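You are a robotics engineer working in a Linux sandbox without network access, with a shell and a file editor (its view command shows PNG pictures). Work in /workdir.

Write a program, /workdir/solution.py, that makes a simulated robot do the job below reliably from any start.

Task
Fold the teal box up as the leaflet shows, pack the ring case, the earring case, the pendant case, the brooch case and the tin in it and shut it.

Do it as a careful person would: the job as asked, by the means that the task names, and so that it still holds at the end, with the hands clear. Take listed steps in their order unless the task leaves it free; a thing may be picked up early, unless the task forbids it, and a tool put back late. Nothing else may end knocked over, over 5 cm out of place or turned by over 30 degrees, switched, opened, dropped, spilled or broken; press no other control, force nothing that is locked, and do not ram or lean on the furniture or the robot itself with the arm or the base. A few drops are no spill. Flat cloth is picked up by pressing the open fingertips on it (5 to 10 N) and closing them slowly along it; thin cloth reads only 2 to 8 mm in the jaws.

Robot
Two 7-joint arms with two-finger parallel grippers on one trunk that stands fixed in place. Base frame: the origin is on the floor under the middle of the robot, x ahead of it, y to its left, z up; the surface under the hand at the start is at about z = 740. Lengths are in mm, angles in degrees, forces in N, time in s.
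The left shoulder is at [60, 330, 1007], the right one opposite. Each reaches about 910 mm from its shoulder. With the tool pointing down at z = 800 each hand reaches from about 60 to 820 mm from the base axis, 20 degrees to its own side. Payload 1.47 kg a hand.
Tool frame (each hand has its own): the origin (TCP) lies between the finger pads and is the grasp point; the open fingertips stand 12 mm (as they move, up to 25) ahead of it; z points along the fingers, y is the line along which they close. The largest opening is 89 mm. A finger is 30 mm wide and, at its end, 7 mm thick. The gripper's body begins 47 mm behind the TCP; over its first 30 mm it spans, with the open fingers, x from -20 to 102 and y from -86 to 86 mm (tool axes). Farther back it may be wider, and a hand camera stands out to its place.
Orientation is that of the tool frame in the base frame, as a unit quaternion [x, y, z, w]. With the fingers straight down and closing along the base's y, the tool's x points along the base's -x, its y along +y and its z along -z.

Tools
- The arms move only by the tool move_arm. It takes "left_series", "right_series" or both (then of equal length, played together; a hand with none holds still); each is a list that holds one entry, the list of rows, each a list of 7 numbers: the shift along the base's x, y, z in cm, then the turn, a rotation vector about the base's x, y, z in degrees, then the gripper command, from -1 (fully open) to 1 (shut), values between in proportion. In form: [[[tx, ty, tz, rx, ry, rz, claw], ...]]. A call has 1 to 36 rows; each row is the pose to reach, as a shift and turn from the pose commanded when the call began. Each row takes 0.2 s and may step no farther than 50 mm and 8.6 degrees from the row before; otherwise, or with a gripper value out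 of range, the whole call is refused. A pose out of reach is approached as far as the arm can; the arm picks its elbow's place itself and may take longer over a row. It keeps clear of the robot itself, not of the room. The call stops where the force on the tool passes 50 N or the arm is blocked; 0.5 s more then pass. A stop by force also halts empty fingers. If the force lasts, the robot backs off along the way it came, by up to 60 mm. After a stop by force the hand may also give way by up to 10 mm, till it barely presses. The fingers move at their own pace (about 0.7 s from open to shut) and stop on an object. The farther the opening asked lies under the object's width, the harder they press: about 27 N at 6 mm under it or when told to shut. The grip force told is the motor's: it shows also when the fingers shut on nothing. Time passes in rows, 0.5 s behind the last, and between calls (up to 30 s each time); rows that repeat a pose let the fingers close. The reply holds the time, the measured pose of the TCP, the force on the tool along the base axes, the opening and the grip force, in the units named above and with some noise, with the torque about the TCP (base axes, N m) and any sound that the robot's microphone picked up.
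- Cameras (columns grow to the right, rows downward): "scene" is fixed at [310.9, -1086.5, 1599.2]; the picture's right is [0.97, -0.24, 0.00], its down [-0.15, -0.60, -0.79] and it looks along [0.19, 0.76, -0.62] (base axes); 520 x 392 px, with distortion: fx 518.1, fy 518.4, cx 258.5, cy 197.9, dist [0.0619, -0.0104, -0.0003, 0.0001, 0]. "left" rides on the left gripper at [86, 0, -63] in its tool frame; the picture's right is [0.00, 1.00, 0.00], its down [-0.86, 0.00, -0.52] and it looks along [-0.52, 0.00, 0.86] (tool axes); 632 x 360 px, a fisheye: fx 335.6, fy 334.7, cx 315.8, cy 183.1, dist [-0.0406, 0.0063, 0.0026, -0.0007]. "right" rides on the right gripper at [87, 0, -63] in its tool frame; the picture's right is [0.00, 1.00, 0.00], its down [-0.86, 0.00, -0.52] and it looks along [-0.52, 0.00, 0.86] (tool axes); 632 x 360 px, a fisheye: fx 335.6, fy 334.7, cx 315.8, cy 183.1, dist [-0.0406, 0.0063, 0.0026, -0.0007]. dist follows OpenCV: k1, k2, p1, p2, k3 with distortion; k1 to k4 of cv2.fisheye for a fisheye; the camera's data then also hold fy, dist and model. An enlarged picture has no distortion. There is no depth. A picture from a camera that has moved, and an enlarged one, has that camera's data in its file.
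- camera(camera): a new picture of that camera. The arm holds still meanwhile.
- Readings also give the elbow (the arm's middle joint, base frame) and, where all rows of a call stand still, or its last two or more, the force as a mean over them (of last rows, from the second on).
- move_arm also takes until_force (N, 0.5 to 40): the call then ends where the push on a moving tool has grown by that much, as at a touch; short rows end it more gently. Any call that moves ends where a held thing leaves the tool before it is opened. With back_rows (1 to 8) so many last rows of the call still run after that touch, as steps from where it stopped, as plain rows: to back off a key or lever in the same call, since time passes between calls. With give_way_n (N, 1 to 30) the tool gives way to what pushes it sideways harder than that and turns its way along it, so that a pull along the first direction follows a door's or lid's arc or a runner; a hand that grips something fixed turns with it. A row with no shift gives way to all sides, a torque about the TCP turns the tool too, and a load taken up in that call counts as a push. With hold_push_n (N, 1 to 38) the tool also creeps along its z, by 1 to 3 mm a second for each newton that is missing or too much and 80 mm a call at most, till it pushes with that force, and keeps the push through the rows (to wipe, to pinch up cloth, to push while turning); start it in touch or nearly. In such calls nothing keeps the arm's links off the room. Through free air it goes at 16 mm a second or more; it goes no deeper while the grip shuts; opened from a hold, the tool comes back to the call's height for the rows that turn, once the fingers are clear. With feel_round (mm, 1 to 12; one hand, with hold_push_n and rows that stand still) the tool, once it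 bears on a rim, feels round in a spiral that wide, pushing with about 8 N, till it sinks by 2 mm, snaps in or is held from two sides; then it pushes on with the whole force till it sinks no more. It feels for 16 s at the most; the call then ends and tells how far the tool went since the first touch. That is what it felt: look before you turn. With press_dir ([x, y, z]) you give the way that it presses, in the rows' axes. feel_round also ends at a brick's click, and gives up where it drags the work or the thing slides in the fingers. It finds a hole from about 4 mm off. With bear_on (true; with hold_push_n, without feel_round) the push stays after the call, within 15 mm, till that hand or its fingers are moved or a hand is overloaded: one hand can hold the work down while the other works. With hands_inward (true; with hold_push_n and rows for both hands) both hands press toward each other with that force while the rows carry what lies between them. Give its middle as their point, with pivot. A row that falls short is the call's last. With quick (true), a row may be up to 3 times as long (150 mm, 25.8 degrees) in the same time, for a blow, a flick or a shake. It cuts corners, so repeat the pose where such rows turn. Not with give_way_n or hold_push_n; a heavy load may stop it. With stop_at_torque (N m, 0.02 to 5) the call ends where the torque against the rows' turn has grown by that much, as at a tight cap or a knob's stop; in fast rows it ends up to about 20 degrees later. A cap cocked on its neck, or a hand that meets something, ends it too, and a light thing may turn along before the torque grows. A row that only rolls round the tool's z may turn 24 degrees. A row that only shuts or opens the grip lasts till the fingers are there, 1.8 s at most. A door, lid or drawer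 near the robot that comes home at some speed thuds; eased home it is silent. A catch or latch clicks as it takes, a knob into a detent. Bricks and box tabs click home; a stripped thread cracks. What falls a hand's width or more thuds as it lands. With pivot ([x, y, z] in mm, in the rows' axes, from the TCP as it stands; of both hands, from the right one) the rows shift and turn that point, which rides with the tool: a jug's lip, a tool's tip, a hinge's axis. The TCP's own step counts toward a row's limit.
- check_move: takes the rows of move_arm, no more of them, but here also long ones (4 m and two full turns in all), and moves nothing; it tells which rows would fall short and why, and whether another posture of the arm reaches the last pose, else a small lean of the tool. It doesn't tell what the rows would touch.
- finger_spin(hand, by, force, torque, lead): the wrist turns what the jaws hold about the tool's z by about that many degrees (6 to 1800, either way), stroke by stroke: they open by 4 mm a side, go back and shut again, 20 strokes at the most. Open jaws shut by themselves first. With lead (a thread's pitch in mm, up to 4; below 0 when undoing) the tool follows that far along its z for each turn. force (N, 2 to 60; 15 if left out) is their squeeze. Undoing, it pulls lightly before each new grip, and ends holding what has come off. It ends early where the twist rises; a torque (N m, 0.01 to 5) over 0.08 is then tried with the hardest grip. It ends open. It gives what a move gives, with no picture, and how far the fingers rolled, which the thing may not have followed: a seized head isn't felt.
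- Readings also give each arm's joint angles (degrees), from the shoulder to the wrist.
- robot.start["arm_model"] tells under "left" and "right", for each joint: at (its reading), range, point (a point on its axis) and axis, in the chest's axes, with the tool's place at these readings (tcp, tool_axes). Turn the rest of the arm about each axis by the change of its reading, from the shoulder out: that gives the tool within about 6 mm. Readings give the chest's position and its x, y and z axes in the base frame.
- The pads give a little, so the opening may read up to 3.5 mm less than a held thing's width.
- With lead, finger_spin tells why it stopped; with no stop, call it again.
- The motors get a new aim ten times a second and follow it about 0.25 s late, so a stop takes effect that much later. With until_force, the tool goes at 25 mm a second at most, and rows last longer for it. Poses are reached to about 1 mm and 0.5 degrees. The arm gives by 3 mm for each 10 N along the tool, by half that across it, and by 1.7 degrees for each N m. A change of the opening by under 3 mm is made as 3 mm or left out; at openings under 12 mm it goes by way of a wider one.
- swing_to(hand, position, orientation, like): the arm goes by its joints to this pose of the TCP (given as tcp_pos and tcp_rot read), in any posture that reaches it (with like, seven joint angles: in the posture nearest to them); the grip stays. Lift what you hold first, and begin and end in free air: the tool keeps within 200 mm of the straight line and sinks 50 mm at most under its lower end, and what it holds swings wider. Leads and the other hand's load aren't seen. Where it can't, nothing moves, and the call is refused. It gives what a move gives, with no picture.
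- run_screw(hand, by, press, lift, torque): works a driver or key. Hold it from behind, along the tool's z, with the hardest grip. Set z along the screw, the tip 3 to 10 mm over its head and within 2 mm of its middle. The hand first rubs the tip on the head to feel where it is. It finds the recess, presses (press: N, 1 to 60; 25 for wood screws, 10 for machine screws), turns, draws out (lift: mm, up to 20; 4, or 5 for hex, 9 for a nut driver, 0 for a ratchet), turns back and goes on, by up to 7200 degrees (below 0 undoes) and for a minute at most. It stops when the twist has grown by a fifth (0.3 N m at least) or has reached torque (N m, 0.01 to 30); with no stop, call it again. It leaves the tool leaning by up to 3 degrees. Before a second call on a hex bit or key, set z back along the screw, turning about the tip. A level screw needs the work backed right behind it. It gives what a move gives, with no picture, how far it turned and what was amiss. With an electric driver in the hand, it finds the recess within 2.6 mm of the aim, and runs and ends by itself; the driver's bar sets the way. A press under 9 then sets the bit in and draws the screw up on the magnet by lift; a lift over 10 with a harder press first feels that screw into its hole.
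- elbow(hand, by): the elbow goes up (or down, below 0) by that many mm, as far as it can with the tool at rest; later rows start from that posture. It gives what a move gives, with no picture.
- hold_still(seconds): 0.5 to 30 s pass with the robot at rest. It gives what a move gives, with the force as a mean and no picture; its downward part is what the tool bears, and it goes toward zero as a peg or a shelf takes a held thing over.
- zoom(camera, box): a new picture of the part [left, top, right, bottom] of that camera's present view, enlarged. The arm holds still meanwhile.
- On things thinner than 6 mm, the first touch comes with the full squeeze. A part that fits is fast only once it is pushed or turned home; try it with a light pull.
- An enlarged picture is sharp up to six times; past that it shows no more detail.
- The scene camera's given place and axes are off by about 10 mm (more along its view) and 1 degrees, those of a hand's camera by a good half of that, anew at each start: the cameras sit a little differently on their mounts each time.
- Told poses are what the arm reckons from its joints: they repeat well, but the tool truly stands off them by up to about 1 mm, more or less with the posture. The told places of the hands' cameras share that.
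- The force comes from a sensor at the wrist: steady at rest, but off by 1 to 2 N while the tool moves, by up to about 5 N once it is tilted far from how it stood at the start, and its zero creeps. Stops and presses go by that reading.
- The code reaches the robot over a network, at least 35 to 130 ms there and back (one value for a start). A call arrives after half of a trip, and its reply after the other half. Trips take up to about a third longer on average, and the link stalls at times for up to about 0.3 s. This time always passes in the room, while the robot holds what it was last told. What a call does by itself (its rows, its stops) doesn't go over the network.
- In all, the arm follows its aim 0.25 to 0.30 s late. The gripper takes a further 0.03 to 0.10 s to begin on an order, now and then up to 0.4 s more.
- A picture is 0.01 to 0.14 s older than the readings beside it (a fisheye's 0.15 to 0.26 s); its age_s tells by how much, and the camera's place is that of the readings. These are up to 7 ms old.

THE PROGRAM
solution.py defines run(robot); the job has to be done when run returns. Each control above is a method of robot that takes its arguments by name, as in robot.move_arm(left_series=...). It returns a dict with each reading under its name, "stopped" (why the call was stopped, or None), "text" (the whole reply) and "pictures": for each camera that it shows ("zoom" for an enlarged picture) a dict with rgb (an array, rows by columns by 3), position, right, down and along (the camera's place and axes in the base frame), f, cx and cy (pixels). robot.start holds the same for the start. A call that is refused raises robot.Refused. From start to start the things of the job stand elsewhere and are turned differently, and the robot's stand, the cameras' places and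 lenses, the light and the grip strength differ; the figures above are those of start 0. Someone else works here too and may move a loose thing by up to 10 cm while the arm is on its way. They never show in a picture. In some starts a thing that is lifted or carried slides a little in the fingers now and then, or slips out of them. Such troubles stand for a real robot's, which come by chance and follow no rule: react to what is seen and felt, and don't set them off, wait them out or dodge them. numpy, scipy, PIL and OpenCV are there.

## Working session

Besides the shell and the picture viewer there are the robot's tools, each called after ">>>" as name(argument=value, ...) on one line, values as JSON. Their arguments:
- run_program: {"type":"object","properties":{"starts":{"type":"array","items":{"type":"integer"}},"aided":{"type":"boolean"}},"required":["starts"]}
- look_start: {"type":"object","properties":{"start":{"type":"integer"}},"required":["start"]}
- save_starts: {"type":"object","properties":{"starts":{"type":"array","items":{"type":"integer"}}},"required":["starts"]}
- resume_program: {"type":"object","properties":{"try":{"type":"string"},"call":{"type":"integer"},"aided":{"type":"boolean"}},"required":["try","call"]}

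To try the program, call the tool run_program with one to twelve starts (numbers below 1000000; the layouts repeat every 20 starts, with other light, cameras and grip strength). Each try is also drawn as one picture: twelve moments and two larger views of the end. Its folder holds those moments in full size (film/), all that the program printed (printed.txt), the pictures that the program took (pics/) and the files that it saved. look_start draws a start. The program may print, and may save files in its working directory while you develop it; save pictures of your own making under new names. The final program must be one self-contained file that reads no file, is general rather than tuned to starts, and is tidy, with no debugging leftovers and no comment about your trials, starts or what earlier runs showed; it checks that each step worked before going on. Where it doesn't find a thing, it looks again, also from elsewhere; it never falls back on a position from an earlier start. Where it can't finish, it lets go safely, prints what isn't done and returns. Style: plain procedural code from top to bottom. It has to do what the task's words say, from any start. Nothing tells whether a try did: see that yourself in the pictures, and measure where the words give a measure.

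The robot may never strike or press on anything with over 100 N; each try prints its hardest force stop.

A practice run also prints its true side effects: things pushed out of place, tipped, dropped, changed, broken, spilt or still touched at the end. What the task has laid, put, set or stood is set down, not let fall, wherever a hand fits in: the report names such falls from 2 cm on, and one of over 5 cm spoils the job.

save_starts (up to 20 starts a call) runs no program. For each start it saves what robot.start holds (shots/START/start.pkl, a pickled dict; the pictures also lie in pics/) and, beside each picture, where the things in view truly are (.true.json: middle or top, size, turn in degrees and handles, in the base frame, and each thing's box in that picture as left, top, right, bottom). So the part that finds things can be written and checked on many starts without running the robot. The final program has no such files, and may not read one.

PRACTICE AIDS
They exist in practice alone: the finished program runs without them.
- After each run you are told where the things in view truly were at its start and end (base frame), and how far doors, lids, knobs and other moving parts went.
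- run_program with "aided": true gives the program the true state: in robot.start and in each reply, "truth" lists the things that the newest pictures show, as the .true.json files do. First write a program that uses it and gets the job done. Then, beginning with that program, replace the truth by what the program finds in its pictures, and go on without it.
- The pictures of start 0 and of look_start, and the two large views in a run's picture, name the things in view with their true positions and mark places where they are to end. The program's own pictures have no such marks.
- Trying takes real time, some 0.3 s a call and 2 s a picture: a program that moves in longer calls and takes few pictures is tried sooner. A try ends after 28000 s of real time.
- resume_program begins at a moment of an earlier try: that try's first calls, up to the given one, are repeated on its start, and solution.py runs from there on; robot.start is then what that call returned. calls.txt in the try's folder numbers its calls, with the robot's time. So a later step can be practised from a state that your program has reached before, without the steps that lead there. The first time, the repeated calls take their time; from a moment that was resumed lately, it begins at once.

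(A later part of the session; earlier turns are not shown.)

```bash
cd /workdir; cat src/c_vision.py
```

```text
# ---------------------------------------------------------------- seeing

TIP_FROM_CAMERA = vec(0, 18.2, 112)     # the end of the shut fingers, in a hand camera's axes

WOOD_HUE = 0.17 - 0.38j                 # a hue is log(red / green) + 1j * log(blue / green)
HUES = {"wood": 0, "teal": -0.75 + 0.35j, "ring case": 0.25 + 0.85j, "earring case": 0.55 + 0.38j,
        "pendant case": -0.28 + 0.68j, "brooch case": -0.15 + 0.33j, "tin": -0.42j}     # less the wood's
SIZES = {"ring case": (46, 46, 32), "earring case": (55, 42, 26), "pendant case": (70, 46, 26),
         "brooch case": (50, 50, 28), "tin": (47, 47, 24)}
TIN_LID = 8                             # below its yellow lid the tin mirrors the table


def colours(rgb):
    return cv2.GaussianBlur(rgb.astype(np.float32), (0, 0), 0.7).transpose(2, 0, 1)


def grow(mask, radius):
    return cv2.dilate(mask.astype(np.uint8), cv2.getStructuringElement(cv2.MORPH_ELLIPSE, (2 * radius + 1,) * 2)) > 0


def distance_to(mask):
    return cv2.distanceTransform((~mask).astype(np.uint8), cv2.DIST_L2, cv2.DIST_MASK_PRECISE)


def read_picture(hand, picture):
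    """Sort the pixels by colour. "edge" and "rim" are signed distances from the card's edge and from
    the bare ground's, in pictures of twice the size."""
    view = dict(picture, hand=hand, axes=np.column_stack([picture[key] for key in ("right", "down", "along")]))
    r, g, b = colours(cv2.resize(picture["rgb"], None, fx=2, fy=2, interpolation=cv2.INTER_CUBIC)).clip(0) + 3
    hue = np.log(r / g) + 1j * np.log(b / g)
    plain = (abs(hue - WOOD_HUE) < 0.2) & (g > 45)
    hue -= np.median(hue[plain].real) + 1j * np.median(hue[plain].imag) if plain.sum() > 5000 else WOOD_HUE
    kind = np.argmin([abs(hue - known) for known in HUES.values()], axis=0)
    masks = {name: kind == index for index, name in enumerate(HUES)}
    masks["wood"] &= (abs(hue) < 0.13) & (g > 35) & (g > 0.5 * cv2.dilate(g * masks["wood"], np.ones((41, 41))))
    teal = masks["teal"] = (hue.real < -0.4) & grow(~grow(~masks["teal"] | (hue.real > -0.6), 1), 5)
    to_ground = distance_to(grow(~grow(~masks["wood"], 1), 6) & ~teal)
    view["edge"] = np.where(teal, 0.5 - to_ground, distance_to(teal) - 0.5) / 2
    view["edge"][to_ground > distance_to(~teal) + 2] = np.nan
    ground = ~grow(~grow(masks["wood"] | teal, 2), 2)
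    blobs = cv2.connectedComponents(np.pad(np.uint8(~ground), 1, constant_values=1))[1]
    masks["bare tin"] = masks["tin"] | masks["brooch case"] & (g > 70)
    masks["brooch case"] &= (blobs != blobs[0, 0])[1:-1, 1:-1]
    view["rim"] = np.where(ground, distance_to(~ground) - 0.5, 0.5 - distance_to(ground)) / 2
    return {**view, **{name: mask[::2, ::2] for name, mask in masks.items()}}


def look(hand):
    return read_picture(hand, command("camera", camera=hand)["pictures"][hand])


def camera_pose(view, mount):
    """The camera's place and axes, put right by the shift and turn found for its mount."""
    return view["position"] + view["axes"] @ mount[:3], view["axes"] @ turn(mount[3:])


def project(view, points, mount=None):
    place, axes = camera_pose(view, S["mount"][view["hand"]] if mount is None else mount)
    x, y, z = np.moveaxis((points - place) @ axes, -1, 0)
    radius = np.hypot(x, y) + 1e-9
    angle = np.arctan2(radius, z)
    scale = angle * np.polyval([*view["dist"][::-1], 1], np.minimum(angle, 1.4) ** 2) / radius
    return np.stack([view["cx"] + view["f"] * x * scale, view["cy"] + view["fy"] * y * scale], axis=-1)


def sample(image, pixels, outside=0.0):
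    return map_coordinates(image, np.moveaxis(pixels, -1, 0)[::-1], float, order=1, cval=outside)


def panel_pixels(view, pose, angles, mount=None):
    """Each panel's rim in the picture, on the face that is turned to the camera."""
    faces = []
    for name, (R, shift_) in panel_frames(angles).items():
        points = to_base(RIMS[name] @ R.T + shift_, pose)
        normal = box_axes(pose[2]) @ R[:, 2]
        faces.append(points + normal * CARD / 2 * np.sign(normal @ (view["position"] - points[0])))
    return project(view, np.vstack(faces), mount)


def silhouette(view, pixels):
    mask = np.zeros(view["teal"].shape, np.uint8)
    for face in np.split(pixels, np.cumsum([len(points) for points in RIMS.values()])[:-1]):
        cv2.fillPoly(mask, [np.round(face * 8).astype(np.int32)], 1, shift=3)
    return mask > 0


def fingertip_pixel(views):
    """Where the shut fingers end in the pictures of one hand: they are what stays dark in all of them."""
    bright = np.max([colours(view["rgb"]).mean(axis=0) for view in views], axis=0)[160:300, 250:380]
    dark = bright < np.median(bright[-10:, 50:80]) + 35
    top = np.flatnonzero(dark.sum(axis=1) < 18).max(initial=0) + 1
    return vec(250 + np.nonzero(dark[top + 4:top + 14])[1].mean(), 159.5 + top)


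def fit_box(views, slack, tips=(), scales=(12, 6, 3, 2, 1, 1)):
    """Lay the model's outline on the card's edges in the pictures.

    Refines the box's pose and the folds named in slack (name: degrees that it may be off); with tips
    (for each hand a view and its fingertip's pixel) also the cameras' mounts.
    Returns the share of the visible outline that lies on an edge.
    """
    start = np.r_[S["box"], [S["angles"][name] for name in slack], S["mount"]["left"], S["mount"]["right"]]
    spread = np.r_[20, 20, 5, list(slack.values()), [5, 5, 5, 0.6, 0.6, 0.6] * len(tips)]

    def unpack(x):
        return x[:3], {**S["angles"], **dict(zip(slack, x[3:]))}, {"left": x[-12:-6], "right": x[-6:]}

    def outline(x):
        pose, angles, mounts = unpack(x)
        return [panel_pixels(view, pose, angles, mounts[view["hand"]]) for view in views]

    def misses(x, outer):
        mounts = unpack(x)[2]
        return np.concatenate(
            [project(view, view["position"] + view["axes"] @ TIP_FROM_CAMERA, mounts[view["hand"]]) - pixel
             for view, pixel in tips] +
            [sample(view["edge"], 2 * pixels[chosen] + 0.5, np.nan)
             for view, pixels, chosen in zip(views, outline(x), outer)])

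    x = start.copy()
    steps = np.eye(len(x))[:len(spread)] * np.clip(spread / 8, 0.1, 0.5)[:, None]
    steps[2] /= 3
    for scale in scales:
        outer = [sample(grow(~grow(silhouette(view, pixels), 2), 3), pixels) > 0.2
                 for view, pixels in zip(views, outline(x))]
        miss = misses(x, outer)
        slopes = np.column_stack([(misses(x + step, outer) - misses(x - step, outer)) / (2 * step.sum())
                                  for step in steps])
        seen = np.isfinite(miss + slopes.sum(axis=1))
        miss, slopes = miss[seen], slopes[seen]
        weights = 0.5 / (1 + (miss / scale) ** 2) ** 2
        weights[:2 * len(tips)] = 10
        x[:len(spread)] -= np.linalg.solve(slopes.T * weights @ slopes + np.diag(spread ** -2.0),
                                           slopes.T * weights @ miss + (x - start)[:len(spread)] / spread ** 2)
    S["box"], S["angles"], S["mount"] = unpack(x)
    return np.sum(abs(miss) < 2) / max(len(miss), 30)


def search_box(views, reach, turns):
    """Coarse search round the present pose: for each turn the pose that puts most card on teal and least
    on wood, the best first."""
    points = np.vstack([(0.9 * RIMS[name][::4] + 0.1 * RIMS[name].mean(axis=0)) @ R.T + shift_
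                        for name, (R, shift_) in panel_frames(S["angles"]).items()])
    span = np.arange(-reach, reach + 1, 12.0)
    shifts = vec(*[(x, y, 0) for x in span for y in span])
    best = []
    for yaw in S["box"][2] + turns:
        placed = to_base(points, (*S["box"][:2], yaw)) + shifts[:, None]
        score = sum(sample(view["teal"] - 2.0 * view["wood"], project(view, placed)).sum(axis=1) for view in views)
        best.append((score.max(), *(S["box"][:2] + shifts[score.argmax(), :2]), yaw))
    return vec(*sorted(best, reverse=True))[:, 1:]


def table_map(views, key, height=0.0):
    """In how many of the views each cell of the table shows this kind of pixel."""
    return sum(sample(view[key], project(view, CELLS + UP * height)) > 0.5 for view in views)


def find_blank(views):
    """Find the flat blank, and with it how the hand cameras sit on their mounts."""
    count, blobs, sizes, _ = cv2.connectedComponentsWithStats((table_map(views, "teal") > 0).astype(np.uint8))
    if count < 2:
        return False
    blank = CELLS[blobs == 1 + sizes[1:, cv2.CC_STAT_AREA].argmax()]
    S["mirror"], S["box"] = 1, vec(*blank.mean(axis=0)[:2], 0)
    poses = search_box(views, 84, np.arange(0, 360, 8))
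    fits = []
    for pose in poses[0], poses[abs(wrap(poses[:, 2] - poses[0, 2])) > 90][0]:
        S["mirror"] = 1 if abs(wrap(pose[2])) < 90 else -1
        S["box"] = vec(*pose[:2], wrap(2 * pose[2]) / 2)
        fits.append((fit_box(views, {}, scales=(20, 12, 8, 5)), S["mirror"], *S["box"]))
    S["mirror"], S["box"] = max(fits)[1], vec(*max(fits)[2:])
    own = [[view for view in views if view["hand"] == hand] for hand in SIDE]
    return fit_box(views, {}, [(group[0], fingertip_pixel(group)) for group in own]) > 0.7


def item_outline(name, size):
    """Points round a thing's foot and the outward normals there, as complex numbers."""
    if name == "tin" and size == SIZES[name]:
        normals = np.exp(2j * np.pi * np.arange(24) / 24)
        return normals * size[0] / 2, normals
    normals = np.repeat([1, 1j, -1, -1j], 6)
    points = normals * (1 + 1j * np.tile(np.linspace(-0.75, 0.75, 6), 4))
    return (points.real * size[0] + 1j * points.imag * size[1]) / 2, normals


def item_match(views, name, size, colour, poses, floor, blur):
    """For each pose (x, y, yaw), in how many views' worth the thing's outline lies on the ground's rim."""
    points, normals = item_outline(name, size)
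    spin = np.exp(1j * np.radians(poses[:, 2:]))
    points, normals = points * spin + poses[:, :1] + 1j * poses[:, 1:2], normals * spin
    total = 0
    for view in views:
        facing = ((complex(*view["position"][:2]) - points) / normals).real > 0
        heights = floor + np.where(facing, size[2] - TIN_LID if colour == "tin" else 0, size[2])
        pixels = project(view, np.stack([points.real, points.imag, heights], axis=-1))
        total += np.mean(1 / (1 + (sample(view["rim"], 2 * pixels + 0.5, 99) / blur) ** 4), axis=1)
    return total


def ground_under(place):
    """The height of the table here, or of the card that lies on it."""
    return TABLE + CARD * (on_map(footprint(), place) > 0.5)


def find_item(views, name, size, colour, where):
    """Look for a thing on the cells marked in where. Returns in how many views' worth its outline and
    its colour are seen, and its pose."""
    coloured = cv2.blur(np.float32(table_map(views, colour, size[2]) * where), (7, 7))
    rest = coloured - cv2.blur(coloured, (21, 21))
    starts, best = [S["items"][name]] if name in S["items"] else [], (0, None)
    while len(starts) < 8 and rest.max() > 0.22:
        starts.append(vec(*CELLS[np.unravel_index(rest.argmax(), rest.shape)][:2], S["box"][2]))
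        rest[np.linalg.norm(CELLS[..., :2] - starts[-1][:2], axis=-1) < 45] = 0
    for pose in starts:
        floor = ground_under(pose)
        for step, spin, turns, blur in ((6, 15, 6, 5), (2, 4, 4, 3), (0.6, 1.2, 4, 2))[pose is S["items"].get(name):]:
            turns *= (name, size) != ("tin", SIZES["tin"])
            poses = pose + np.mgrid[-4:5, -4:5, -turns:turns + 1].reshape(3, -1).T * (step, step, spin)
            match = item_match(views, name, size, colour, poses, floor, blur)
            pose = poses[match.argmax()]
        score = min(match.max(), 2.5 * on_map(coloured, pose))
        if score > best[0]:
            best = score, pose
    return best


def footprint():
    """The cells of the table that the box covers."""
    mask = np.zeros(CELLS.shape[:2], np.uint8)
    for name, (R, shift_) in panel_frames(S["angles"]).items():
        cv2.fillPoly(mask, [cell_of(to_base(RIMS[name] @ R.T + shift_))[:, ::-1].round().astype(np.int32)], 1)
    return mask > 0


def cell_of(points):
    return (points[..., :2] - CELLS[0, 0, :2]) / CELL


def on_map(cells, points, outside=0.0):
    """What a map of the table holds at these points."""
    return sample(cells, cell_of(np.asarray(points)[None])[..., ::-1], outside)[0]


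def map_table(views):
    """Note where the table begins, where the five things lie, and which cells hold anything else."""
    wood, box = table_map(views, "wood") > 0, grow(footprint(), 2)
    _, blobs, sizes, _ = cv2.connectedComponentsWithStats(np.uint8(~grow(~wood & ~box, 3)))
    top = blobs == 1 + sizes[1:, cv2.CC_STAT_AREA].argmax()
    columns = np.flatnonzero(top.any(axis=0) & (abs(CELLS[0, :, 1]) < 450))
    slope, offset = siegelslopes(top.argmax(axis=0)[columns] - 3, columns)
    rows, columns = np.indices(top.shape)
    S["table"] = rows > slope * columns + offset
    for _ in SIZES:
        if len(find_items(views, [name for name in SIZES if name not in S["items"]], 1.2)) == 0:
            break
    strange = ~wood & ~box & (rows > slope * columns + offset + 2)
    blobs = cv2.connectedComponents(np.uint8(strange))[1]
    shadows = np.isin(blobs, blobs[item_cells(S["items"])]) & item_cells(S["items"], 50)
    S["clutter"] = strange & ~shadows & ~item_cells(S["items"], 22)


def item_cells(names, margin=0):
    """The cells of the table under these things."""
    cells = np.zeros(CELLS.shape[:2], bool)
    for name in names:
        (x, y, yaw), size = S["items"][name], S["sizes"][name]
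        offset = ((CELLS[..., 0] - x) + 1j * (CELLS[..., 1] - y)) / complex(*cs(yaw))
        cells |= (abs(offset.real) < size[0] / 2 + margin) & (abs(offset.imag) < size[1] / 2 + margin)
    return cells


def ways_to_lie(name):
    """The sizes that a thing may have after a fall, each with the colour that it then shows."""
    a, b, c = SIZES[name]
    if name == "tin":
        return [((a, b, c), "tin"), ((a, b, c), "bare tin"), ((a, c, b), "bare tin")]
    return [(size, name) for size in ((a, b, c), (a, c, b), (b, c, a))]


def find_items(views, names, needed, reach=np.inf, fallen=False):
    """Find these things, within reach of where they last lay. The black one comes last, since the
    shadows on the others look like it. Returns the names of those that were found."""
    found = []
    for name in sorted(names, key=lambda name: name == "brooch case"):
        where = S["table"] & ~item_cells(S["items"].keys() - {name}, 12)
        if name in S["items"]:
            where &= np.linalg.norm(CELLS[..., :2] - S["items"][name][:2], axis=-1) < reach
            where &= grow(~S["clutter"], 3) if "clutter" in S else True
        ways = ways_to_lie(name) if fallen else [(S["sizes"][name], S["colours"][name])]
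        (score, pose), way = max(((find_item(views, name, *way, where), way) for way in ways), key=lambda fit: fit[0][0])
        log('    item', name, round(score, 2), pose, way)
        if score > needed:
            S["items"][name], (S["sizes"][name], S["colours"][name]) = pose, way
            found.append(name)
    return found


def agreement(views, pose, angles):
    """How many more teal pixels than wooden ones the box covers with these folds."""
    masks = [silhouette(view, panel_pixels(view, pose, angles)) for view in views]
    return sum(int(view["teal"][mask].sum()) - int(view["wood"][mask].sum()) for view, mask in zip(views, masks))


def follow_box(views):
    """Bring the box's pose and its loose folds up to date. Returns whether the model fits the pictures."""
    slack = {name: 4 for name, angle in S["angles"].items() if angle not in (0, 90)}
    box, angles = S["box"], S["angles"]

    def fit_from(pose):
        S["box"], S["angles"] = pose, angles
        share = fit_box(views, slack)
        return share, S["box"], S["angles"]

    share, *state = fit_from(box)
    if share < 0.62:
        S["box"], S["angles"] = box, angles
        for pose in search_box(views, 120, np.arange(-40, 41, 5))[:8]:
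            found, *candidate = fit_from(pose)
            if found > share and agreement(views, *candidate) > agreement(views, *state):
                share, state = found, candidate
    log('    share', round(share, 2))
    S["box"], S["angles"] = state if share > 0.5 else (box, angles)
    for name in S["packed"]:
        x, y, yaw = S["items"][name]
        S["items"][name] = vec(*to_base(vec(x - box[0], y - box[1], 0) @ box_axes(box[2]))[:2], yaw + S["box"][2] - box[2])
    return share > 0.5


def locate(options=()):
    """Look at the box with both hands' cameras. Options are ways that it may now be folded; of those
    that fit the pictures, the one nearest to what is expected is taken."""
    views = [look(hand) for hand in SIDE]
    if options:
        expected = S["angles"]
        S["angles"] = max((expected | option for option in [{}, *options]), key=lambda angles: (
            agreement(views, S["box"], angles) - 15 * sum(abs(angles[name] - expected[name]) for name in angles)))
    if follow_box(views):
        return views
    free = [hand for hand in SIDE if hand not in S["load"] and tip(hand)[2] > 100]
    for hand in free:
        shift(hand, 120 * UP, step=35)
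        views.append(look(hand))
        shift(hand, -120 * UP, step=35)
    if not follow_box(views) and len(free) == 2:
        raise Failed("the box was lost from sight")
    return views
```

```bash
cd /workdir; mkdir -p /tmp/old; (python3 /tmp/t10.py $(seq 0 19) 2>&1 | grep -E '^[0-9]' > /tmp/old/plan.txt) ; mv /tmp/map2_* /tmp/old/; nproc; for i in 0 1 2 3; do python3 /tmp/t10.py $(seq $i 4 19) > /tmp/p$i.txt 2>&1 & done; wait; cat /tmp/old/plan.txt; cat /tmp/p?.txt | cut -c1-200
```

```text
2
0 [535.  15.  -3.] [535.  15.  -3.] [535.  15. -12.] 
1 [452. 142. -36.] [412. 122. -18.] [422. 192.  -9.] 
2 [587. -75. -23.] [487. -15. -17.] [487. -15. -17.] 
3 [399.  26. -15.] [399.  26. -15.] [389.  66. -18.] 
4 [460.  -4.  -3.] [460.  -4.  -3.] [460.  -4.  -3.] 
5 [531. -30. -16.] [491. -10. -16.] [491. -10. -16.] 
6 [469.  31.  10.] [449.  51.   4.] [449.  51.   4.] 
7 [437.  48.  13.] [457.  38.  13.] [457.  58.  13.] 
8 [458.  77. -31.] [458.  77. -19.] [458.  77. -19.] 
9 [441. 136.   3.] [441. 136.  -3.] [441. 166.  -3.] 
10 [528.  46. -22.] [518.  46. -22.] [518.  76. -19.] 
11 [443. 123.   8.] [473.  63.  17.] [493.  83.  -7.] 
12 [579. -55.   6.] [539. -25.   9.] [529. -45.  -9.] 
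13 [611.   2. -22.] [541. -18.  14.] [521.  42.  14.] 
14 [625.  96.  -9.] [555. 106.  -9.] [525.  86.  -9.] 
15 [590. -18. -13.] [520.  22.  -7.] [520.  22.  -7.] 
16 [371. 114.  14.] [391. 114. -16.] [411. 144. -16.] 
17 [562.  -4.   9.] [522. -34.   9.] [522. -34.   6.] 
18 [564. -14. -21.] [524.  46. -15.] [524.  46. -15.] 
19 [476.  44. -13.] [476.  44. -13.] [476.  44. -16.] 
Traceback (most recent call last):
  File "/tmp/t10.py", line 9, in <module>
    Vs,T=survey(s); S.update(items={},sizes=dict(SIZES),packed=[]); map_table(Vs)
                                                                    ~~~~~~~~~^^^^
  File "/workdir/src/c_vision.py", line 255, in map_table
    if len(find_items(views, [name for name in SIZES if name not in S["items"]], 1.2)) == 0:
           ~~~~~~~~~~^^^^^^^^^^^^^^^^^^^^^^^^^^^^^^^^^^^^^^^^^^^^^^^^^^^^^^^^^^^^^^^^
  File "/workdir/src/c_vision.py", line 290, in find_items
    ways = ways_to_lie(name) if fallen else [(S["sizes"][name], S["colours"][name])]
                                                                ~^^^^^^^^^^^
KeyError: 'colours'
Traceback (most recent call last):
  File "/tmp/t10.py", line 9, in <module>
    Vs,T=survey(s); S.update(items={},sizes=dict(SIZES),packed=[]); map_table(Vs)
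                                                                    ~~~~~~~~~^^^^
  File "/workdir/src/c_vision.py", line 255, in map_table
    if len(find_items(views, [name for name in SIZES if name not in S["items"]], 1.2)) == 0:
           ~~~~~~~~~~^^^^^^^^^^^^^^^^^^^^^^^^^^^^^^^^^^^^^^^^^^^^^^^^^^^^^^^^^^^^^^^^
  File "/workdir/src/c_vision.py", line 290, in find_items
    ways = ways_to_lie(name) if fallen else [(S["sizes"][name], S["colours"][name])]
                                                                ~^^^^^^^^^^^
KeyError: 'colours'
Traceback (most recent call last):
  File "/tmp/t10.py", line 9, in <module>
    Vs,T=survey(s); S.update(items={},sizes=dict(SIZES),packed=[]); map_table(Vs)
                                                                    ~~~~~~~~~^^^^
  File "/workdir/src/c_vision.py", line 255, in map_table
    if len(find_items(views, [name for name in SIZES if name not in S["items"]], 1.2)) == 0:
           ~~~~~~~~~~^^^^^^^^^^^^^^^^^^^^^^^^^^^^^^^^^^^^^^^^^^^^^^^^^^^^^^^^^^^^^^^^
  File "/workdir/src/c_vision.py", line 290, in find_items
    ways = ways_to_lie(name) if fallen else [(S["sizes"][name], S["colours"][name])]
                                                                ~^^^^^^^^^^^
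KeyError: 'colours'
Traceback (most recent call last):
  File "/tmp/t10.py", line 9, in <module>
    Vs,T=survey(s); S.update(items={},sizes=dict(SIZES),packed=[]); map_table(Vs)
                                                                    ~~~~~~~~~^^^^
  File "/workdir/src/c_vision.py", line 255, in map_table
    if len(find_items(views, [name for name in SIZES if name not in S["items"]], 1.2)) == 0:
           ~~~~~~~~~~^^^^^^^^^^^^^^^^^^^^^^^^^^^^^^^^^^^^^^^^^^^^^^^^^^^^^^^^^^^^^^^^
  File "/workdir/src/c_vision.py", line 290, in find_items
    ways = ways_to_lie(name) if fallen else [(S["sizes"][name], S["colours"][name])]
                                                                ~^^^^^^^^^^^
KeyError: 'colours'
```

```bash
cd /workdir; sed -i "s/S.update(items={},sizes=dict(SIZES),packed=\[\])/S.update(items={},sizes=dict(SIZES),packed=[],colours={n:n for n in SIZES})/" /tmp/t10.py; for i in 0 1; do OMP_NUM_THREADS=1 python3 /tmp/t10.py $(seq $i 2 19) > /tmp/p$i.txt 2>&1 & done; wait; cat /tmp/p[01].txt | cut -c1-200
```

```text
0 [535.  15.  -3.] [535.  15.  -3.] [545.  45.  -6.] 
     rin c3 | ear c33 L14 w42>98mm c1/3 | pen c3 | bro c3 | tin c2 slot[0. 3.] r4 s0 3s
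2 [587. -75. -23.] [527. -35.  10.] [487.  -5.  10.] 
     rin c3 | ear c3 | pen c3 | bro c3 | tin c2 slot[0. 3.] r4 s0 3s
4 [460.  -4.  -3.] [460.  -4.  -3.] [460.  -4.  -3.] 
     rin c3 | ear c3 | pen c5 | bro c3 | tin c2 slot[0. 3.] r4 s0 3s
6 [469.  31.  10.] [469.  61.  10.] [469.  61.  10.] 
     rin c3 | ear c3 | pen c3 | bro c3 | tin c3 slot[0. 3.] r4 s0 3s
8 [458.  77. -31.] [458.  77. -19.] [488. 107. -19.] 
     rin c3 | ear c3 | pen c3 | bro c3 | tin c2 slot[0. 3.] r4 s0 3s
10 [528.  46. -22.] [508.  36. -22.] [538.  76. -19.] 
     rin c3 | ear c3 | pen c3 | bro c3 | tin c2 slot[0. 3.] r4 s1 3s
12 [579. -55.   6.] [539. -25.   9.] [529. -45.  -9.] 
     rin c2 | ear c3 | pen c3 | bro c4 | tin c2 slot[0. 3.] r4 s0 3s
14 [625.  96.  -9.] [575. 176.  -9.] [555.  46.  -6.] 
     rin c34 L14 w46>86mm c0/2 | ear c3 | pen c38 L28 w46>172mm c0/3 | bro c3 | tin c12 slot[-3.  3.] r4 s1 4s
16 [371. 114.  14.] [391. 114. -16.] [421. 144. -13.] 
     rin c3 | ear c5 | pen c3 | bro c2 | tin c3 slot[0. 3.] r4 s0 3s
18 [564. -14. -21.] [554.  26.   9.] [534.  56.   9.] 
     rin c3 | ear c36 L14 w55>121mm c1/3 | pen c3 | bro c42 L42 w50>267mm c0/3 | tin c2 slot[-0.  3.] r4 s0 4s
1 [452. 142. -36.] [472. 162. -18.] [422. 182.  -3.] 
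     rin c3 | ear c3 | pen c5 | bro c4 | tin c3 slot[0. 3.] r4 s1 3s
3 [399.  26. -15.] [399.  26. -15.] [399.  26.   6.] 
     rin c3 | ear c31 | pen c4 | bro c3 | tin c3 slot[0. 3.] r4 s0 3s
5 [531. -30. -16.] [531. -30.  11.] [491.  -0.  11.] 
     rin c3 | ear c6 | pen c41 L28 w70>149mm c1/5 | bro c3 | tin c2 slot[0. 3.] r4 s0 3s
7 [437.  48.  13.] [457.  38.  13.] [457.  58.  13.] 
     rin c2 | ear c7 | pen c3 | bro c3 | tin c2 slot[-0.  3.] r4 s0 3s
9 [441. 136.   3.] [441. 136.  -3.] [441. 166.  -3.] 
     rin c3 | ear c36 L14 w42>143mm c4/5 | pen c2 | bro c3 | tin c2 slot[0. 3.] r4 s1 3s
11 [443. 123.   8.] [473.  63.  17.] [493.  83.  -7.] 
     rin c2 | ear c3 | pen c7 | bro c2 | tin c4 slot[0. 3.] r4 s0 3s
13 [611.   2. -22.] [541. -28.  17.] [521.  42.  14.] 
     rin c2 | ear c6 | pen c3 | bro c33 L14 w50>140mm c0/3 | tin c2 slot[0. 3.] r4 s0 3s
15 [590. -18. -13.] [550.  12.  11.] [530.  62.  11.] 
     rin c3 | ear c3 | pen c41 L28 w46>160mm c1/3 | bro c3 | tin c33 L14 w47>114mm c0/2 slot[0. 3.] r4 s0 4s
17 [562.  -4.   9.] [532. -34.   3.] [532. -34.   3.] 
     rin c3 | ear c2 | pen c56 L42 w70>158mm c0/3 | bro c3 | tin c2 slot[-0.  3.] r4 s0 3s
19 [476.  44. -13.] [476.  44. -13.] [476.  74.   8.] 
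     rin c3 | ear c3 | pen c5 | bro c3 | tin c3 slot[-0.  3.] r4 s0 3s
```

```bash
cd /workdir; dev/B
```

```text
UNDEFINED {'RESUMES'}
```

>>> run_program(starts=[40,43,55])

```text
start 40: the program ran to its end; ended at 607 s after 372 calls; force stops 0; side effects: none; picture: runs/066_start40/film.png
truly, at the start (base frame, mm): teal box middle [536.0, 15.0, 741.0], turned 177.0 degrees; ring case middle [496.0, 320.0, 756.0], turned 15.0 degrees; teal box inside top [536.0, 14.0, 743.0], turned 177.0 degrees; earring case middle [749.0, 296.0, 753.0], turned 25.0 degrees; pendant case middle [498.0, 411.0, 753.0], turned 91.0 degrees; brooch case middle [573.0, -449.0, 754.0], turned -118.0 degrees; tin middle [664.0, -342.0, 752.0], turned 113.0 degrees; teal box inner wall middle [544.0, 190.0, 741.0], turned to -0.0 degrees (shut 90.0, open 0.0); teal box wall top middle [542.0, 158.0, 741.0], turned to -0.0 degrees (shut 90.0, open 0.0); teal box right front ear middle [410.0, 129.0, 741.0], turned to -0.0 degrees (shut 90.0, open 0.0); teal box front wall middle [541.0, 126.0, 741.0], turned to -0.0 degrees (shut 90.0, open 0.0); teal box right lid wing middle [407.0, -199.0, 741.0], turned to 0.0 degrees (shut 90.0, open 0.0); teal box right back ear middle [401.0, -86.0, 741.0], turned to 0.0 degrees (shut 90.0, open 0.0); teal box lid middle [526.0, -201.0, 741.0], turned to 0.0 degrees (shut 90.0, open 0.0); teal box back wall middle [531.0, -95.0, 741.0], turned to -0.0 degrees (shut 90.0, open 0.0); teal box right side middle [405.0, 21.0, 741.0], turned to 0.0 degrees (shut 90.0, open 0.0)
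truly, at the end (base frame, mm): teal box middle [543.0, 21.0, 742.0], turned -179.0 degrees; ring case middle [496.0, 320.0, 756.0], turned 15.0 degrees; teal box inside top [543.0, 19.0, 743.0], turned -179.0 degrees; earring case middle [749.0, 296.0, 753.0], turned 25.0 degrees; pendant case middle [498.0, 411.0, 753.0], turned 91.0 degrees; brooch case middle [573.0, -449.0, 754.0], turned -118.0 degrees; tin middle [664.0, -342.0, 752.0], turned 113.0 degrees; teal box wall top middle [541.0, 157.0, 769.0], turned to 9.8 degrees (shut 90.0, open 0.0); teal box inner wall middle [541.0, 155.0, 799.0], turned to 63.6 degrees (shut 90.0, open 0.0); teal box front wall middle [541.0, 128.0, 754.0], turned to 26.3 degrees (shut 90.0, open 0.0); teal box right front ear middle [465.0, 104.0, 774.0], turned to 76.9 degrees (shut 90.0, open 0.0); teal box left back ear middle [624.0, -63.0, 776.0], turned to 76.4 degrees (shut 90.0, open 0.0); teal box right back ear middle [467.0, -65.0, 774.0], turned to 76.9 degrees (shut 90.0, open 0.0); teal box back wall middle [545.0, -90.0, 742.0], turned to 0.0 degrees (shut 90.0, open 0.0); teal box right side middle [438.0, 19.0, 770.0], turned to 81.9 degrees (shut 90.0, open 0.0); teal box left side middle [651.0, 22.0, 770.0], turned to 77.8 degrees (shut 90.0, open 0.0)
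truly, parts that move: teal box inner wall turns from 90 (shut) to 0 (open) degrees: -0 at the start, -0 to 109.1 on the way, 63.6 at the end; teal box wall top turns from 90 (shut) to 0 (open) degrees: -0 at the start, -0 to 24.1 on the way, 9.8 at the end; teal box right front ear turns from 90 (shut) to 0 (open) degrees: -0 at the start, -17 to 147.9 on the way, 76.9 at the end; teal box front wall turns from 90 (shut) to 0 (open) degrees: -0 at the start, -0 to 92.1 on the way, 26.3 at the end; teal box right lid wing turns from 90 (shut) to 0 (open) degrees: 0 at the start, 0 to 0 on the way, 0 at the end; teal box right back ear turns from 90 (shut) to 0 (open) degrees: 0 at the start, -16.9 to 147.8 on the way, 76.9 at the end; teal box lid turns from 90 (shut) to 0 (open) degrees: 0 at the start, -0.1 to 0 on the way, -0 at the end; teal box back wall turns from 90 (shut) to 0 (open) degrees: -0 at the start, -0 to 0.1 on the way, 0 at the end
Stopped: the inner wall's tabs did not click into the floor. Not done: the front wall, the back wall, the wings and the flap, packing, shutting.

start 43: the program ran to its end; ended at 275 s after 176 calls; force stops 0; side effects: none; picture: runs/066_start43/film.png
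truly, at the start (base frame, mm): teal box middle [400.0, 26.0, 741.0], turned 165.0 degrees; ring case middle [444.0, 294.0, 756.0], turned -102.0 degrees; teal box inside top [400.0, 24.0, 743.0], turned 165.0 degrees; earring case middle [288.0, 250.0, 753.0], turned -154.0 degrees; pendant case middle [439.0, 450.0, 753.0], turned 26.0 degrees; brooch case middle [353.0, -396.0, 754.0], turned -38.0 degrees; tin middle [625.0, -221.0, 752.0], turned -44.0 degrees; teal box left back ear middle [499.0, -111.0, 741.0], turned to 0.0 degrees (shut 90.0, open 0.0); teal box back wall middle [372.0, -81.0, 741.0], turned to -0.0 degrees (shut 90.0, open 0.0); teal box left lid wing middle [459.0, -217.0, 741.0], turned to 0.0 degrees (shut 90.0, open 0.0); teal box left side middle [527.0, -8.0, 741.0], turned to 0.0 degrees (shut 90.0, open 0.0); teal box lid middle [345.0, -183.0, 741.0], turned to 0.0 degrees (shut 90.0, open 0.0); teal box right back ear middle [246.0, -44.0, 741.0], turned to 0.0 degrees (shut 90.0, open 0.0); teal box left front ear middle [554.0, 97.0, 741.0], turned to -0.0 degrees (shut 90.0, open 0.0); teal box lid flap middle [319.0, -281.0, 741.0], turned to 0.0 degrees (shut 90.0, open 0.0); teal box right lid wing middle [228.0, -156.0, 741.0], turned to 0.0 degrees (shut 90.0, open 0.0)
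truly, at the end (base frame, mm): teal box middle [403.0, 26.0, 742.0], turned 169.0 degrees; ring case middle [444.0, 294.0, 756.0], turned -102.0 degrees; teal box inside top [402.0, 25.0, 743.0], turned 169.0 degrees; earring case middle [288.0, 250.0, 753.0], turned -154.0 degrees; brooch case middle [353.0, -396.0, 754.0], turned -38.0 degrees; tin middle [625.0, -221.0, 752.0], turned -44.0 degrees; teal box front wall middle [424.0, 135.0, 742.0], turned to 0.0 degrees (shut 90.0, open 0.0); teal box left front ear middle [529.0, 111.0, 770.0], turned to -4.8 degrees (shut 90.0, open 0.0); teal box left side middle [506.0, 6.0, 770.0], turned to 82.3 degrees (shut 90.0, open 0.0); teal box wall top middle [431.0, 167.0, 742.0], turned to -0.0 degrees (shut 90.0, open 0.0); teal box inner wall middle [437.0, 198.0, 742.0], turned to -0.0 degrees (shut 90.0, open 0.0); teal box back wall middle [381.0, -82.0, 742.0], turned to -0.0 degrees (shut 90.0, open 0.0); teal box left back ear middle [488.0, -100.0, 770.0], turned to -4.7 degrees (shut 90.0, open 0.0); teal box lid middle [361.0, -186.0, 741.0], turned to 0.0 degrees (shut 90.0, open 0.0); teal box right front ear middle [299.0, 157.0, 755.0], turned to 0.0 degrees (shut 90.0, open 0.0); teal box right side middle [278.0, 51.0, 755.0], turned to 28.5 degrees (shut 90.0, open 0.0)
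truly, parts that move: teal box left back ear turns from 90 (shut) to 0 (open) degrees: 0 at the start, -17.8 to 0 on the way, -4.7 at the end; teal box back wall turns from 90 (shut) to 0 (open) degrees: -0 at the start, -0 to -0 on the way, -0 at the end; teal box left lid wing turns from 90 (shut) to 0 (open) degrees: 0 at the start, 0 to 0 on the way, 0 at the end; teal box left side turns from 90 (shut) to 0 (open) degrees: 0 at the start, 0 to 143.1 on the way, 82.3 at the end; teal box lid turns from 90 (shut) to 0 (open) degrees: 0 at the start, 0 to 0 on the way, 0 at the end; teal box right back ear turns from 90 (shut) to 0 (open) degrees: 0 at the start, 0 to 0 on the way, 0 at the end; teal box left front ear turns from 90 (shut) to 0 (open) degrees: -0 at the start, -17.8 to -0 on the way, -4.8 at the end; teal box lid flap turns from 90 (shut) to 0 (open) degrees: 0 at the start, 0 to 0 on the way, 0 at the end
Stopped: the near side would not stay folded. Not done: the sides, the ears, the front wall, the back wall, the wings and the flap, packing, shutting.

start 55: the program ran to its end; ended at 1433 s after 837 calls; force stops 0; side effects: none; picture: runs/066_start55/film.png
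truly, at the start (base frame, mm): teal box middle [590.0, -18.0, 741.0], turned 167.0 degrees; ring case middle [464.0, 269.0, 756.0], turned -93.0 degrees; teal box inside top [590.0, -20.0, 743.0], turned 167.0 degrees; earring case middle [612.0, 324.0, 753.0], turned 66.0 degrees; pendant case middle [805.0, 202.0, 753.0], turned 131.0 degrees; brooch case middle [624.0, -416.0, 754.0], turned 173.0 degrees; tin middle [742.0, -505.0, 752.0], turned -14.0 degrees; teal box right front ear middle [487.0, 116.0, 741.0], turned to -0.0 degrees (shut 90.0, open 0.0); teal box right lid wing middle [424.0, -205.0, 741.0], turned to 0.0 degrees (shut 90.0, open 0.0); teal box lid middle [541.0, -229.0, 741.0], turned to 0.0 degrees (shut 90.0, open 0.0); teal box right side middle [463.0, 11.0, 741.0], turned to 0.0 degrees (shut 90.0, open 0.0); teal box right back ear middle [439.0, -94.0, 741.0], turned to 0.0 degrees (shut 90.0, open 0.0); teal box lid flap middle [519.0, -327.0, 741.0], turned to 0.0 degrees (shut 90.0, open 0.0); teal box back wall middle [565.0, -126.0, 741.0], turned to -0.0 degrees (shut 90.0, open 0.0); teal box wall top middle [622.0, 121.0, 741.0], turned to -0.0 degrees (shut 90.0, open 0.0); teal box inner wall middle [629.0, 152.0, 741.0], turned to -0.0 degrees (shut 90.0, open 0.0)
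truly, at the end (base frame, mm): teal box wall top middle [514.0, 120.0, 800.0], turned to 88.0 degrees (shut 90.0, open 0.0); teal box front wall middle [513.0, 123.0, 771.0], turned to 89.5 degrees (shut 90.0, open 0.0); teal box back wall middle [552.0, -37.0, 771.0], turned to 87.9 degrees (shut 90.0, open 0.0); teal box inner wall middle [515.0, 116.0, 771.0], turned to 91.3 degrees (shut 90.0, open 0.0); teal box lid flap middle [516.0, 112.0, 773.0], turned to 86.9 degrees (shut 90.0, open 0.0); teal box lid middle [534.0, 37.0, 798.0], turned to 93.0 degrees (shut 90.0, open 0.0); teal box right lid wing middle [440.0, 17.0, 776.0], turned to 91.7 degrees (shut 90.0, open 0.0); teal box left lid wing middle [627.0, 62.0, 776.0], turned to 91.3 degrees (shut 90.0, open 0.0); teal box left side middle [631.0, 68.0, 771.0], turned to 89.4 degrees (shut 90.0, open 0.0); teal box right side middle [433.0, 20.0, 771.0], turned to 89.4 degrees (shut 90.0, open 0.0); leaflet middle [890.0, -170.0, 873.0], turned -91.0 degrees
truly, parts that move: teal box right front ear turns from 90 (shut) to 0 (open) degrees: -0 at the start, -14.1 to 149 on the way, 89.6 at the end; teal box right lid wing turns from 90 (shut) to 0 (open) degrees: 0 at the start, 0 to 163.3 on the way, 91.7 at the end; teal box lid turns from 90 (shut) to 0 (open) degrees: 0 at the start, -1.1 to 93 on the way, 93 at the end; teal box right side turns from 90 (shut) to 0 (open) degrees: 0 at the start, 0 to 141.6 on the way, 89.4 at the end; teal box right back ear turns from 90 (shut) to 0 (open) degrees: 0 at the start, -14.1 to 172 on the way, 89.6 at the end; teal box lid flap turns from 90 (shut) to 0 (open) degrees: 0 at the start, -8.3 to 121.9 on the way, 86.9 at the end; teal box back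 wall turns from 90 (shut) to 0 (open) degrees: -0 at the start, -0 to 90.6 on the way, 87.9 at the end; teal box wall top turns from 90 (shut) to 0 (open) degrees: -0 at the start, -0.1 to 88.8 on the way, 88 at the end
The box is folded, packed and shut.
```

```bash
cd /workdir; dev/S 066_start40 'MARK fold_front_wall' 'MARK end' 170; echo; dev/S 066_start43 'MARK fold_side near' 'MARK end' 170
```

```text
MARK fold_front_wall call 229 t 386.4 [21, 10, -2, 114, 0, 56, 88] [20, 31, 10, 113, 20, 28, 100]
 carry 64 14.3 2.4 [-41.2 174.1 55.3]
 carry 60 3.5 2.0 [-40.2 184. 33.5]
front up [0.5 1.9 1.2]
roll 40 80 [-39.6 67. 82.3] 57.9 [-0.2 -1. 3.5]
roll 39 68 [-39.6 64.6 74.6] 58.9 [-2.4 -2.6 10.5]
roll 40 57 [-39.1 66.9 60.4] 60.0 [-1. -4.4 10.1]
roll 43 49 [-38.5 67.6 53.7] 54.7 [ 0.5 -2. 6.5]
 call 263 t 449.4 stopped in row 4 (left hand): the held thing left the tool; []
roll 46 41 [-38.2 68.1 43.1] 44.5 [0.8 1.2 7.6]
roll 51 34 [-38.2 70.7 36.7] 39.2 [-0.2 3.8 8.3]
roll 57 28 [-37.9 73.7 34.2] 34.7 [-2.1 4.9 14.4]
roll 64 22 [-36.9 74.8 31.8] 33.6 [-4.6 5.4 20. ]
roll 70 15 [-36.6 74.7 26.6] 34.7 [-5.6 3.2 23.7]
roll 73 8 [-36.2 74.9 23.4] 35.2 [-7.1 1.9 29.1]
sink [-36.2 75. 23.4] 34.7 [ 0.7 1.2 27.5]
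sink [-36.2 75.1 23.3] 34.7 [-1.3 2.2 31.6]
sink [-36. 75. 23.2] 34.7 [-0.4 2. 32.4]
sink [-36. 75. 23.] 35.2 [-2.3 3.1 36.3]
sink [-35.9 75. 22.9] 35.2 [-1.3 2.8 37.3]
sink [-36.1 75.1 22.8] 35.2 [-0.1 3.8 38.5]
sink [-36. 75. 22.5] 35.2 [-2.2 5.1 42.3]
sink [-35.9 74.9 22.3] 35.5 [-1.5 5. 43.6]
MARK lock_front call 278 t 470.8 [18, 21, 11, 123, -8, 35, -145] [20, 31, 10, 113, 20, 28, 99]
 call 287 t 483.7 stopped in row 3 (left hand): the held thing left the tool; []
 call 290 t 487.9 stopped in row 3 (left hand): the held thing left the tool; []
 call 292 t 490.8 stopped in row 3 (left hand): the held thing left the tool; []
press [-43.9 91.7 40.4] 30.4 [0.4 0.1 0.8]
 call 294 t 493.7 stopped in row 3 (left hand): the held thing left the tool; []
 call 296 t 496.6 stopped in row 3 (left hand): the held thing left the tool; []
 call 298 t 499.5 stopped in row 3 (left hand): the held thing left the tool; []
 call 300 t 502.3 stopped in row 3 (left hand): the held thing left the tool; []
press [-40.9 91.8 37.8] 30.4 [ 0.4 -0.3 1.8]
 call 302 t 505.2 stopped in row 3 (left hand): the held thing left the tool; []
 call 304 t 508.1 stopped in row 3 (left hand): the held thing left the tool; []
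 call 306 t 511.0 stopped in row 3 (left hand): the held thing left the tool; []
 call 308 t 513.9 stopped in row 3 (left hand): the held thing left the tool; []
press [-37.3 92.7 35.4] 30.4 [-1. 0.8 3.4]
 call 310 t 516.9 stopped in row 3 (left hand): the held thing left the tool; []
 call 312 t 519.8 stopped in row 3 (left hand): the held thing left the tool; []
 call 314 t 522.7 stopped in row 3 (left hand): the held thing left the tool; []
 call 316 t 525.6 stopped in row 3 (left hand): the held thing left the tool; []
press [-32.1 93.4 32.5] 30.4 [-0.5 -0.4 3.3]
 call 321 t 533.0 stopped in row 3 (left hand): the held thing left the tool; []
 call 323 t 536.0 stopped in row 3 (left hand): the held thing left the tool; []
press [-36.3 113.1 44.2] 30.4 [-0.3 -7.2 7.2]
press [-36.3 115.2 40.8] 30.7 [ -0.7 -10.3 15.8]
press [-35.9 115.5 39.2] 30.7 [ 0.4 -10.5 26.9]
press [-35.5 116.1 38.5] 30.7 [ -0.7 -10.3 35.2]
 call 344 t 564.4 stopped in row 3 (left hand): the held thing left the tool; []
 call 346 t 567.3 stopped in row 3 (left hand): the held thing left the tool; []
press [-33.2 127.6 46.4] 30.4 [-1.3 -3.1 10.7]
press [-33.4 163.9 36.4] 30.4 [2.8 1.9 5.1]
press [-34.3 198.2 5. ] 30.7 [-5.4 -0.6 14.2]
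press [-42.1 209. -8.2] 38.4 [ -5.1 -11.8 34. ]
MARK give_up call 368 t 595.8 [-4, 47, 17, 88, -3, 83, -168] [23, 31, 6, 113, 23, 28, 97]
 call 370 t 602.2 stopped in row 5 (left hand): the held thing left the tool; []
PRINT Stopped: the inner wall's tabs did not click into the floor. Not done: the front wall, the back wall, the wings and the flap, packing, shutting.
MARK end call 372 t 607.2 [-5, 46, 18, 88, -3, 84, -167] [24, 19, 4, 111, 20, 42, 103]

MARK fold_side near call 83 t 118.1 [18, -7, 4, 134, 1, 53, 75] [27, 11, 19, 148, 36, 8, 115]
 carry 38 12.1 4.0 [-147.8 -38.6 34.8]
 carry 60 6.4 3.5 [-139.1 -34.8 38.5]
 over 147 142.7 [-0. -0. -0.]
 over 150 145.6 [-0.1 0. -0.1]
MARK fold_side near call 138 t 197.9 [42, 15, -11, 136, 42, 28, 70] [23, -15, 11, 142, 4, 54, 114]
 over 147 142.8 [-0.1 0. -0. ]
 over 150 145.9 [-0. 0. -0.2]
MARK fold_side near call 150 t 221.9 [42, 15, -11, 136, 42, 28, 70] [23, -15, 11, 141, 3, 53, 111]
 over 147 142.9 [ 0. -0. 0.]
 over 150 146.1 [ 0.1 -0. -0. ]
MARK fold_side near call 162 t 245.7 [42, 15, -11, 137, 42, 28, 70] [23, -14, 10, 141, 3, 53, 111]
 over 147 143.0 [0. 0. 0.]
 over 150 146.0 [-0. -0.1 0.1]
MARK give_up call 174 t 269.6 [42, 15, -11, 137, 42, 28, 70] [23, -14, 10, 141, 3, 53, 111]
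PRINT Stopped: the near side would not stay folded. Not done: the sides, the ears, the front wall, the back wall, the wings and the flap, packing, shutting.
MARK end call 176 t 275.2 [43, 0, -15, 135, 24, 41, 87] [23, -15, 10, 140, 3, 55, 111]
```

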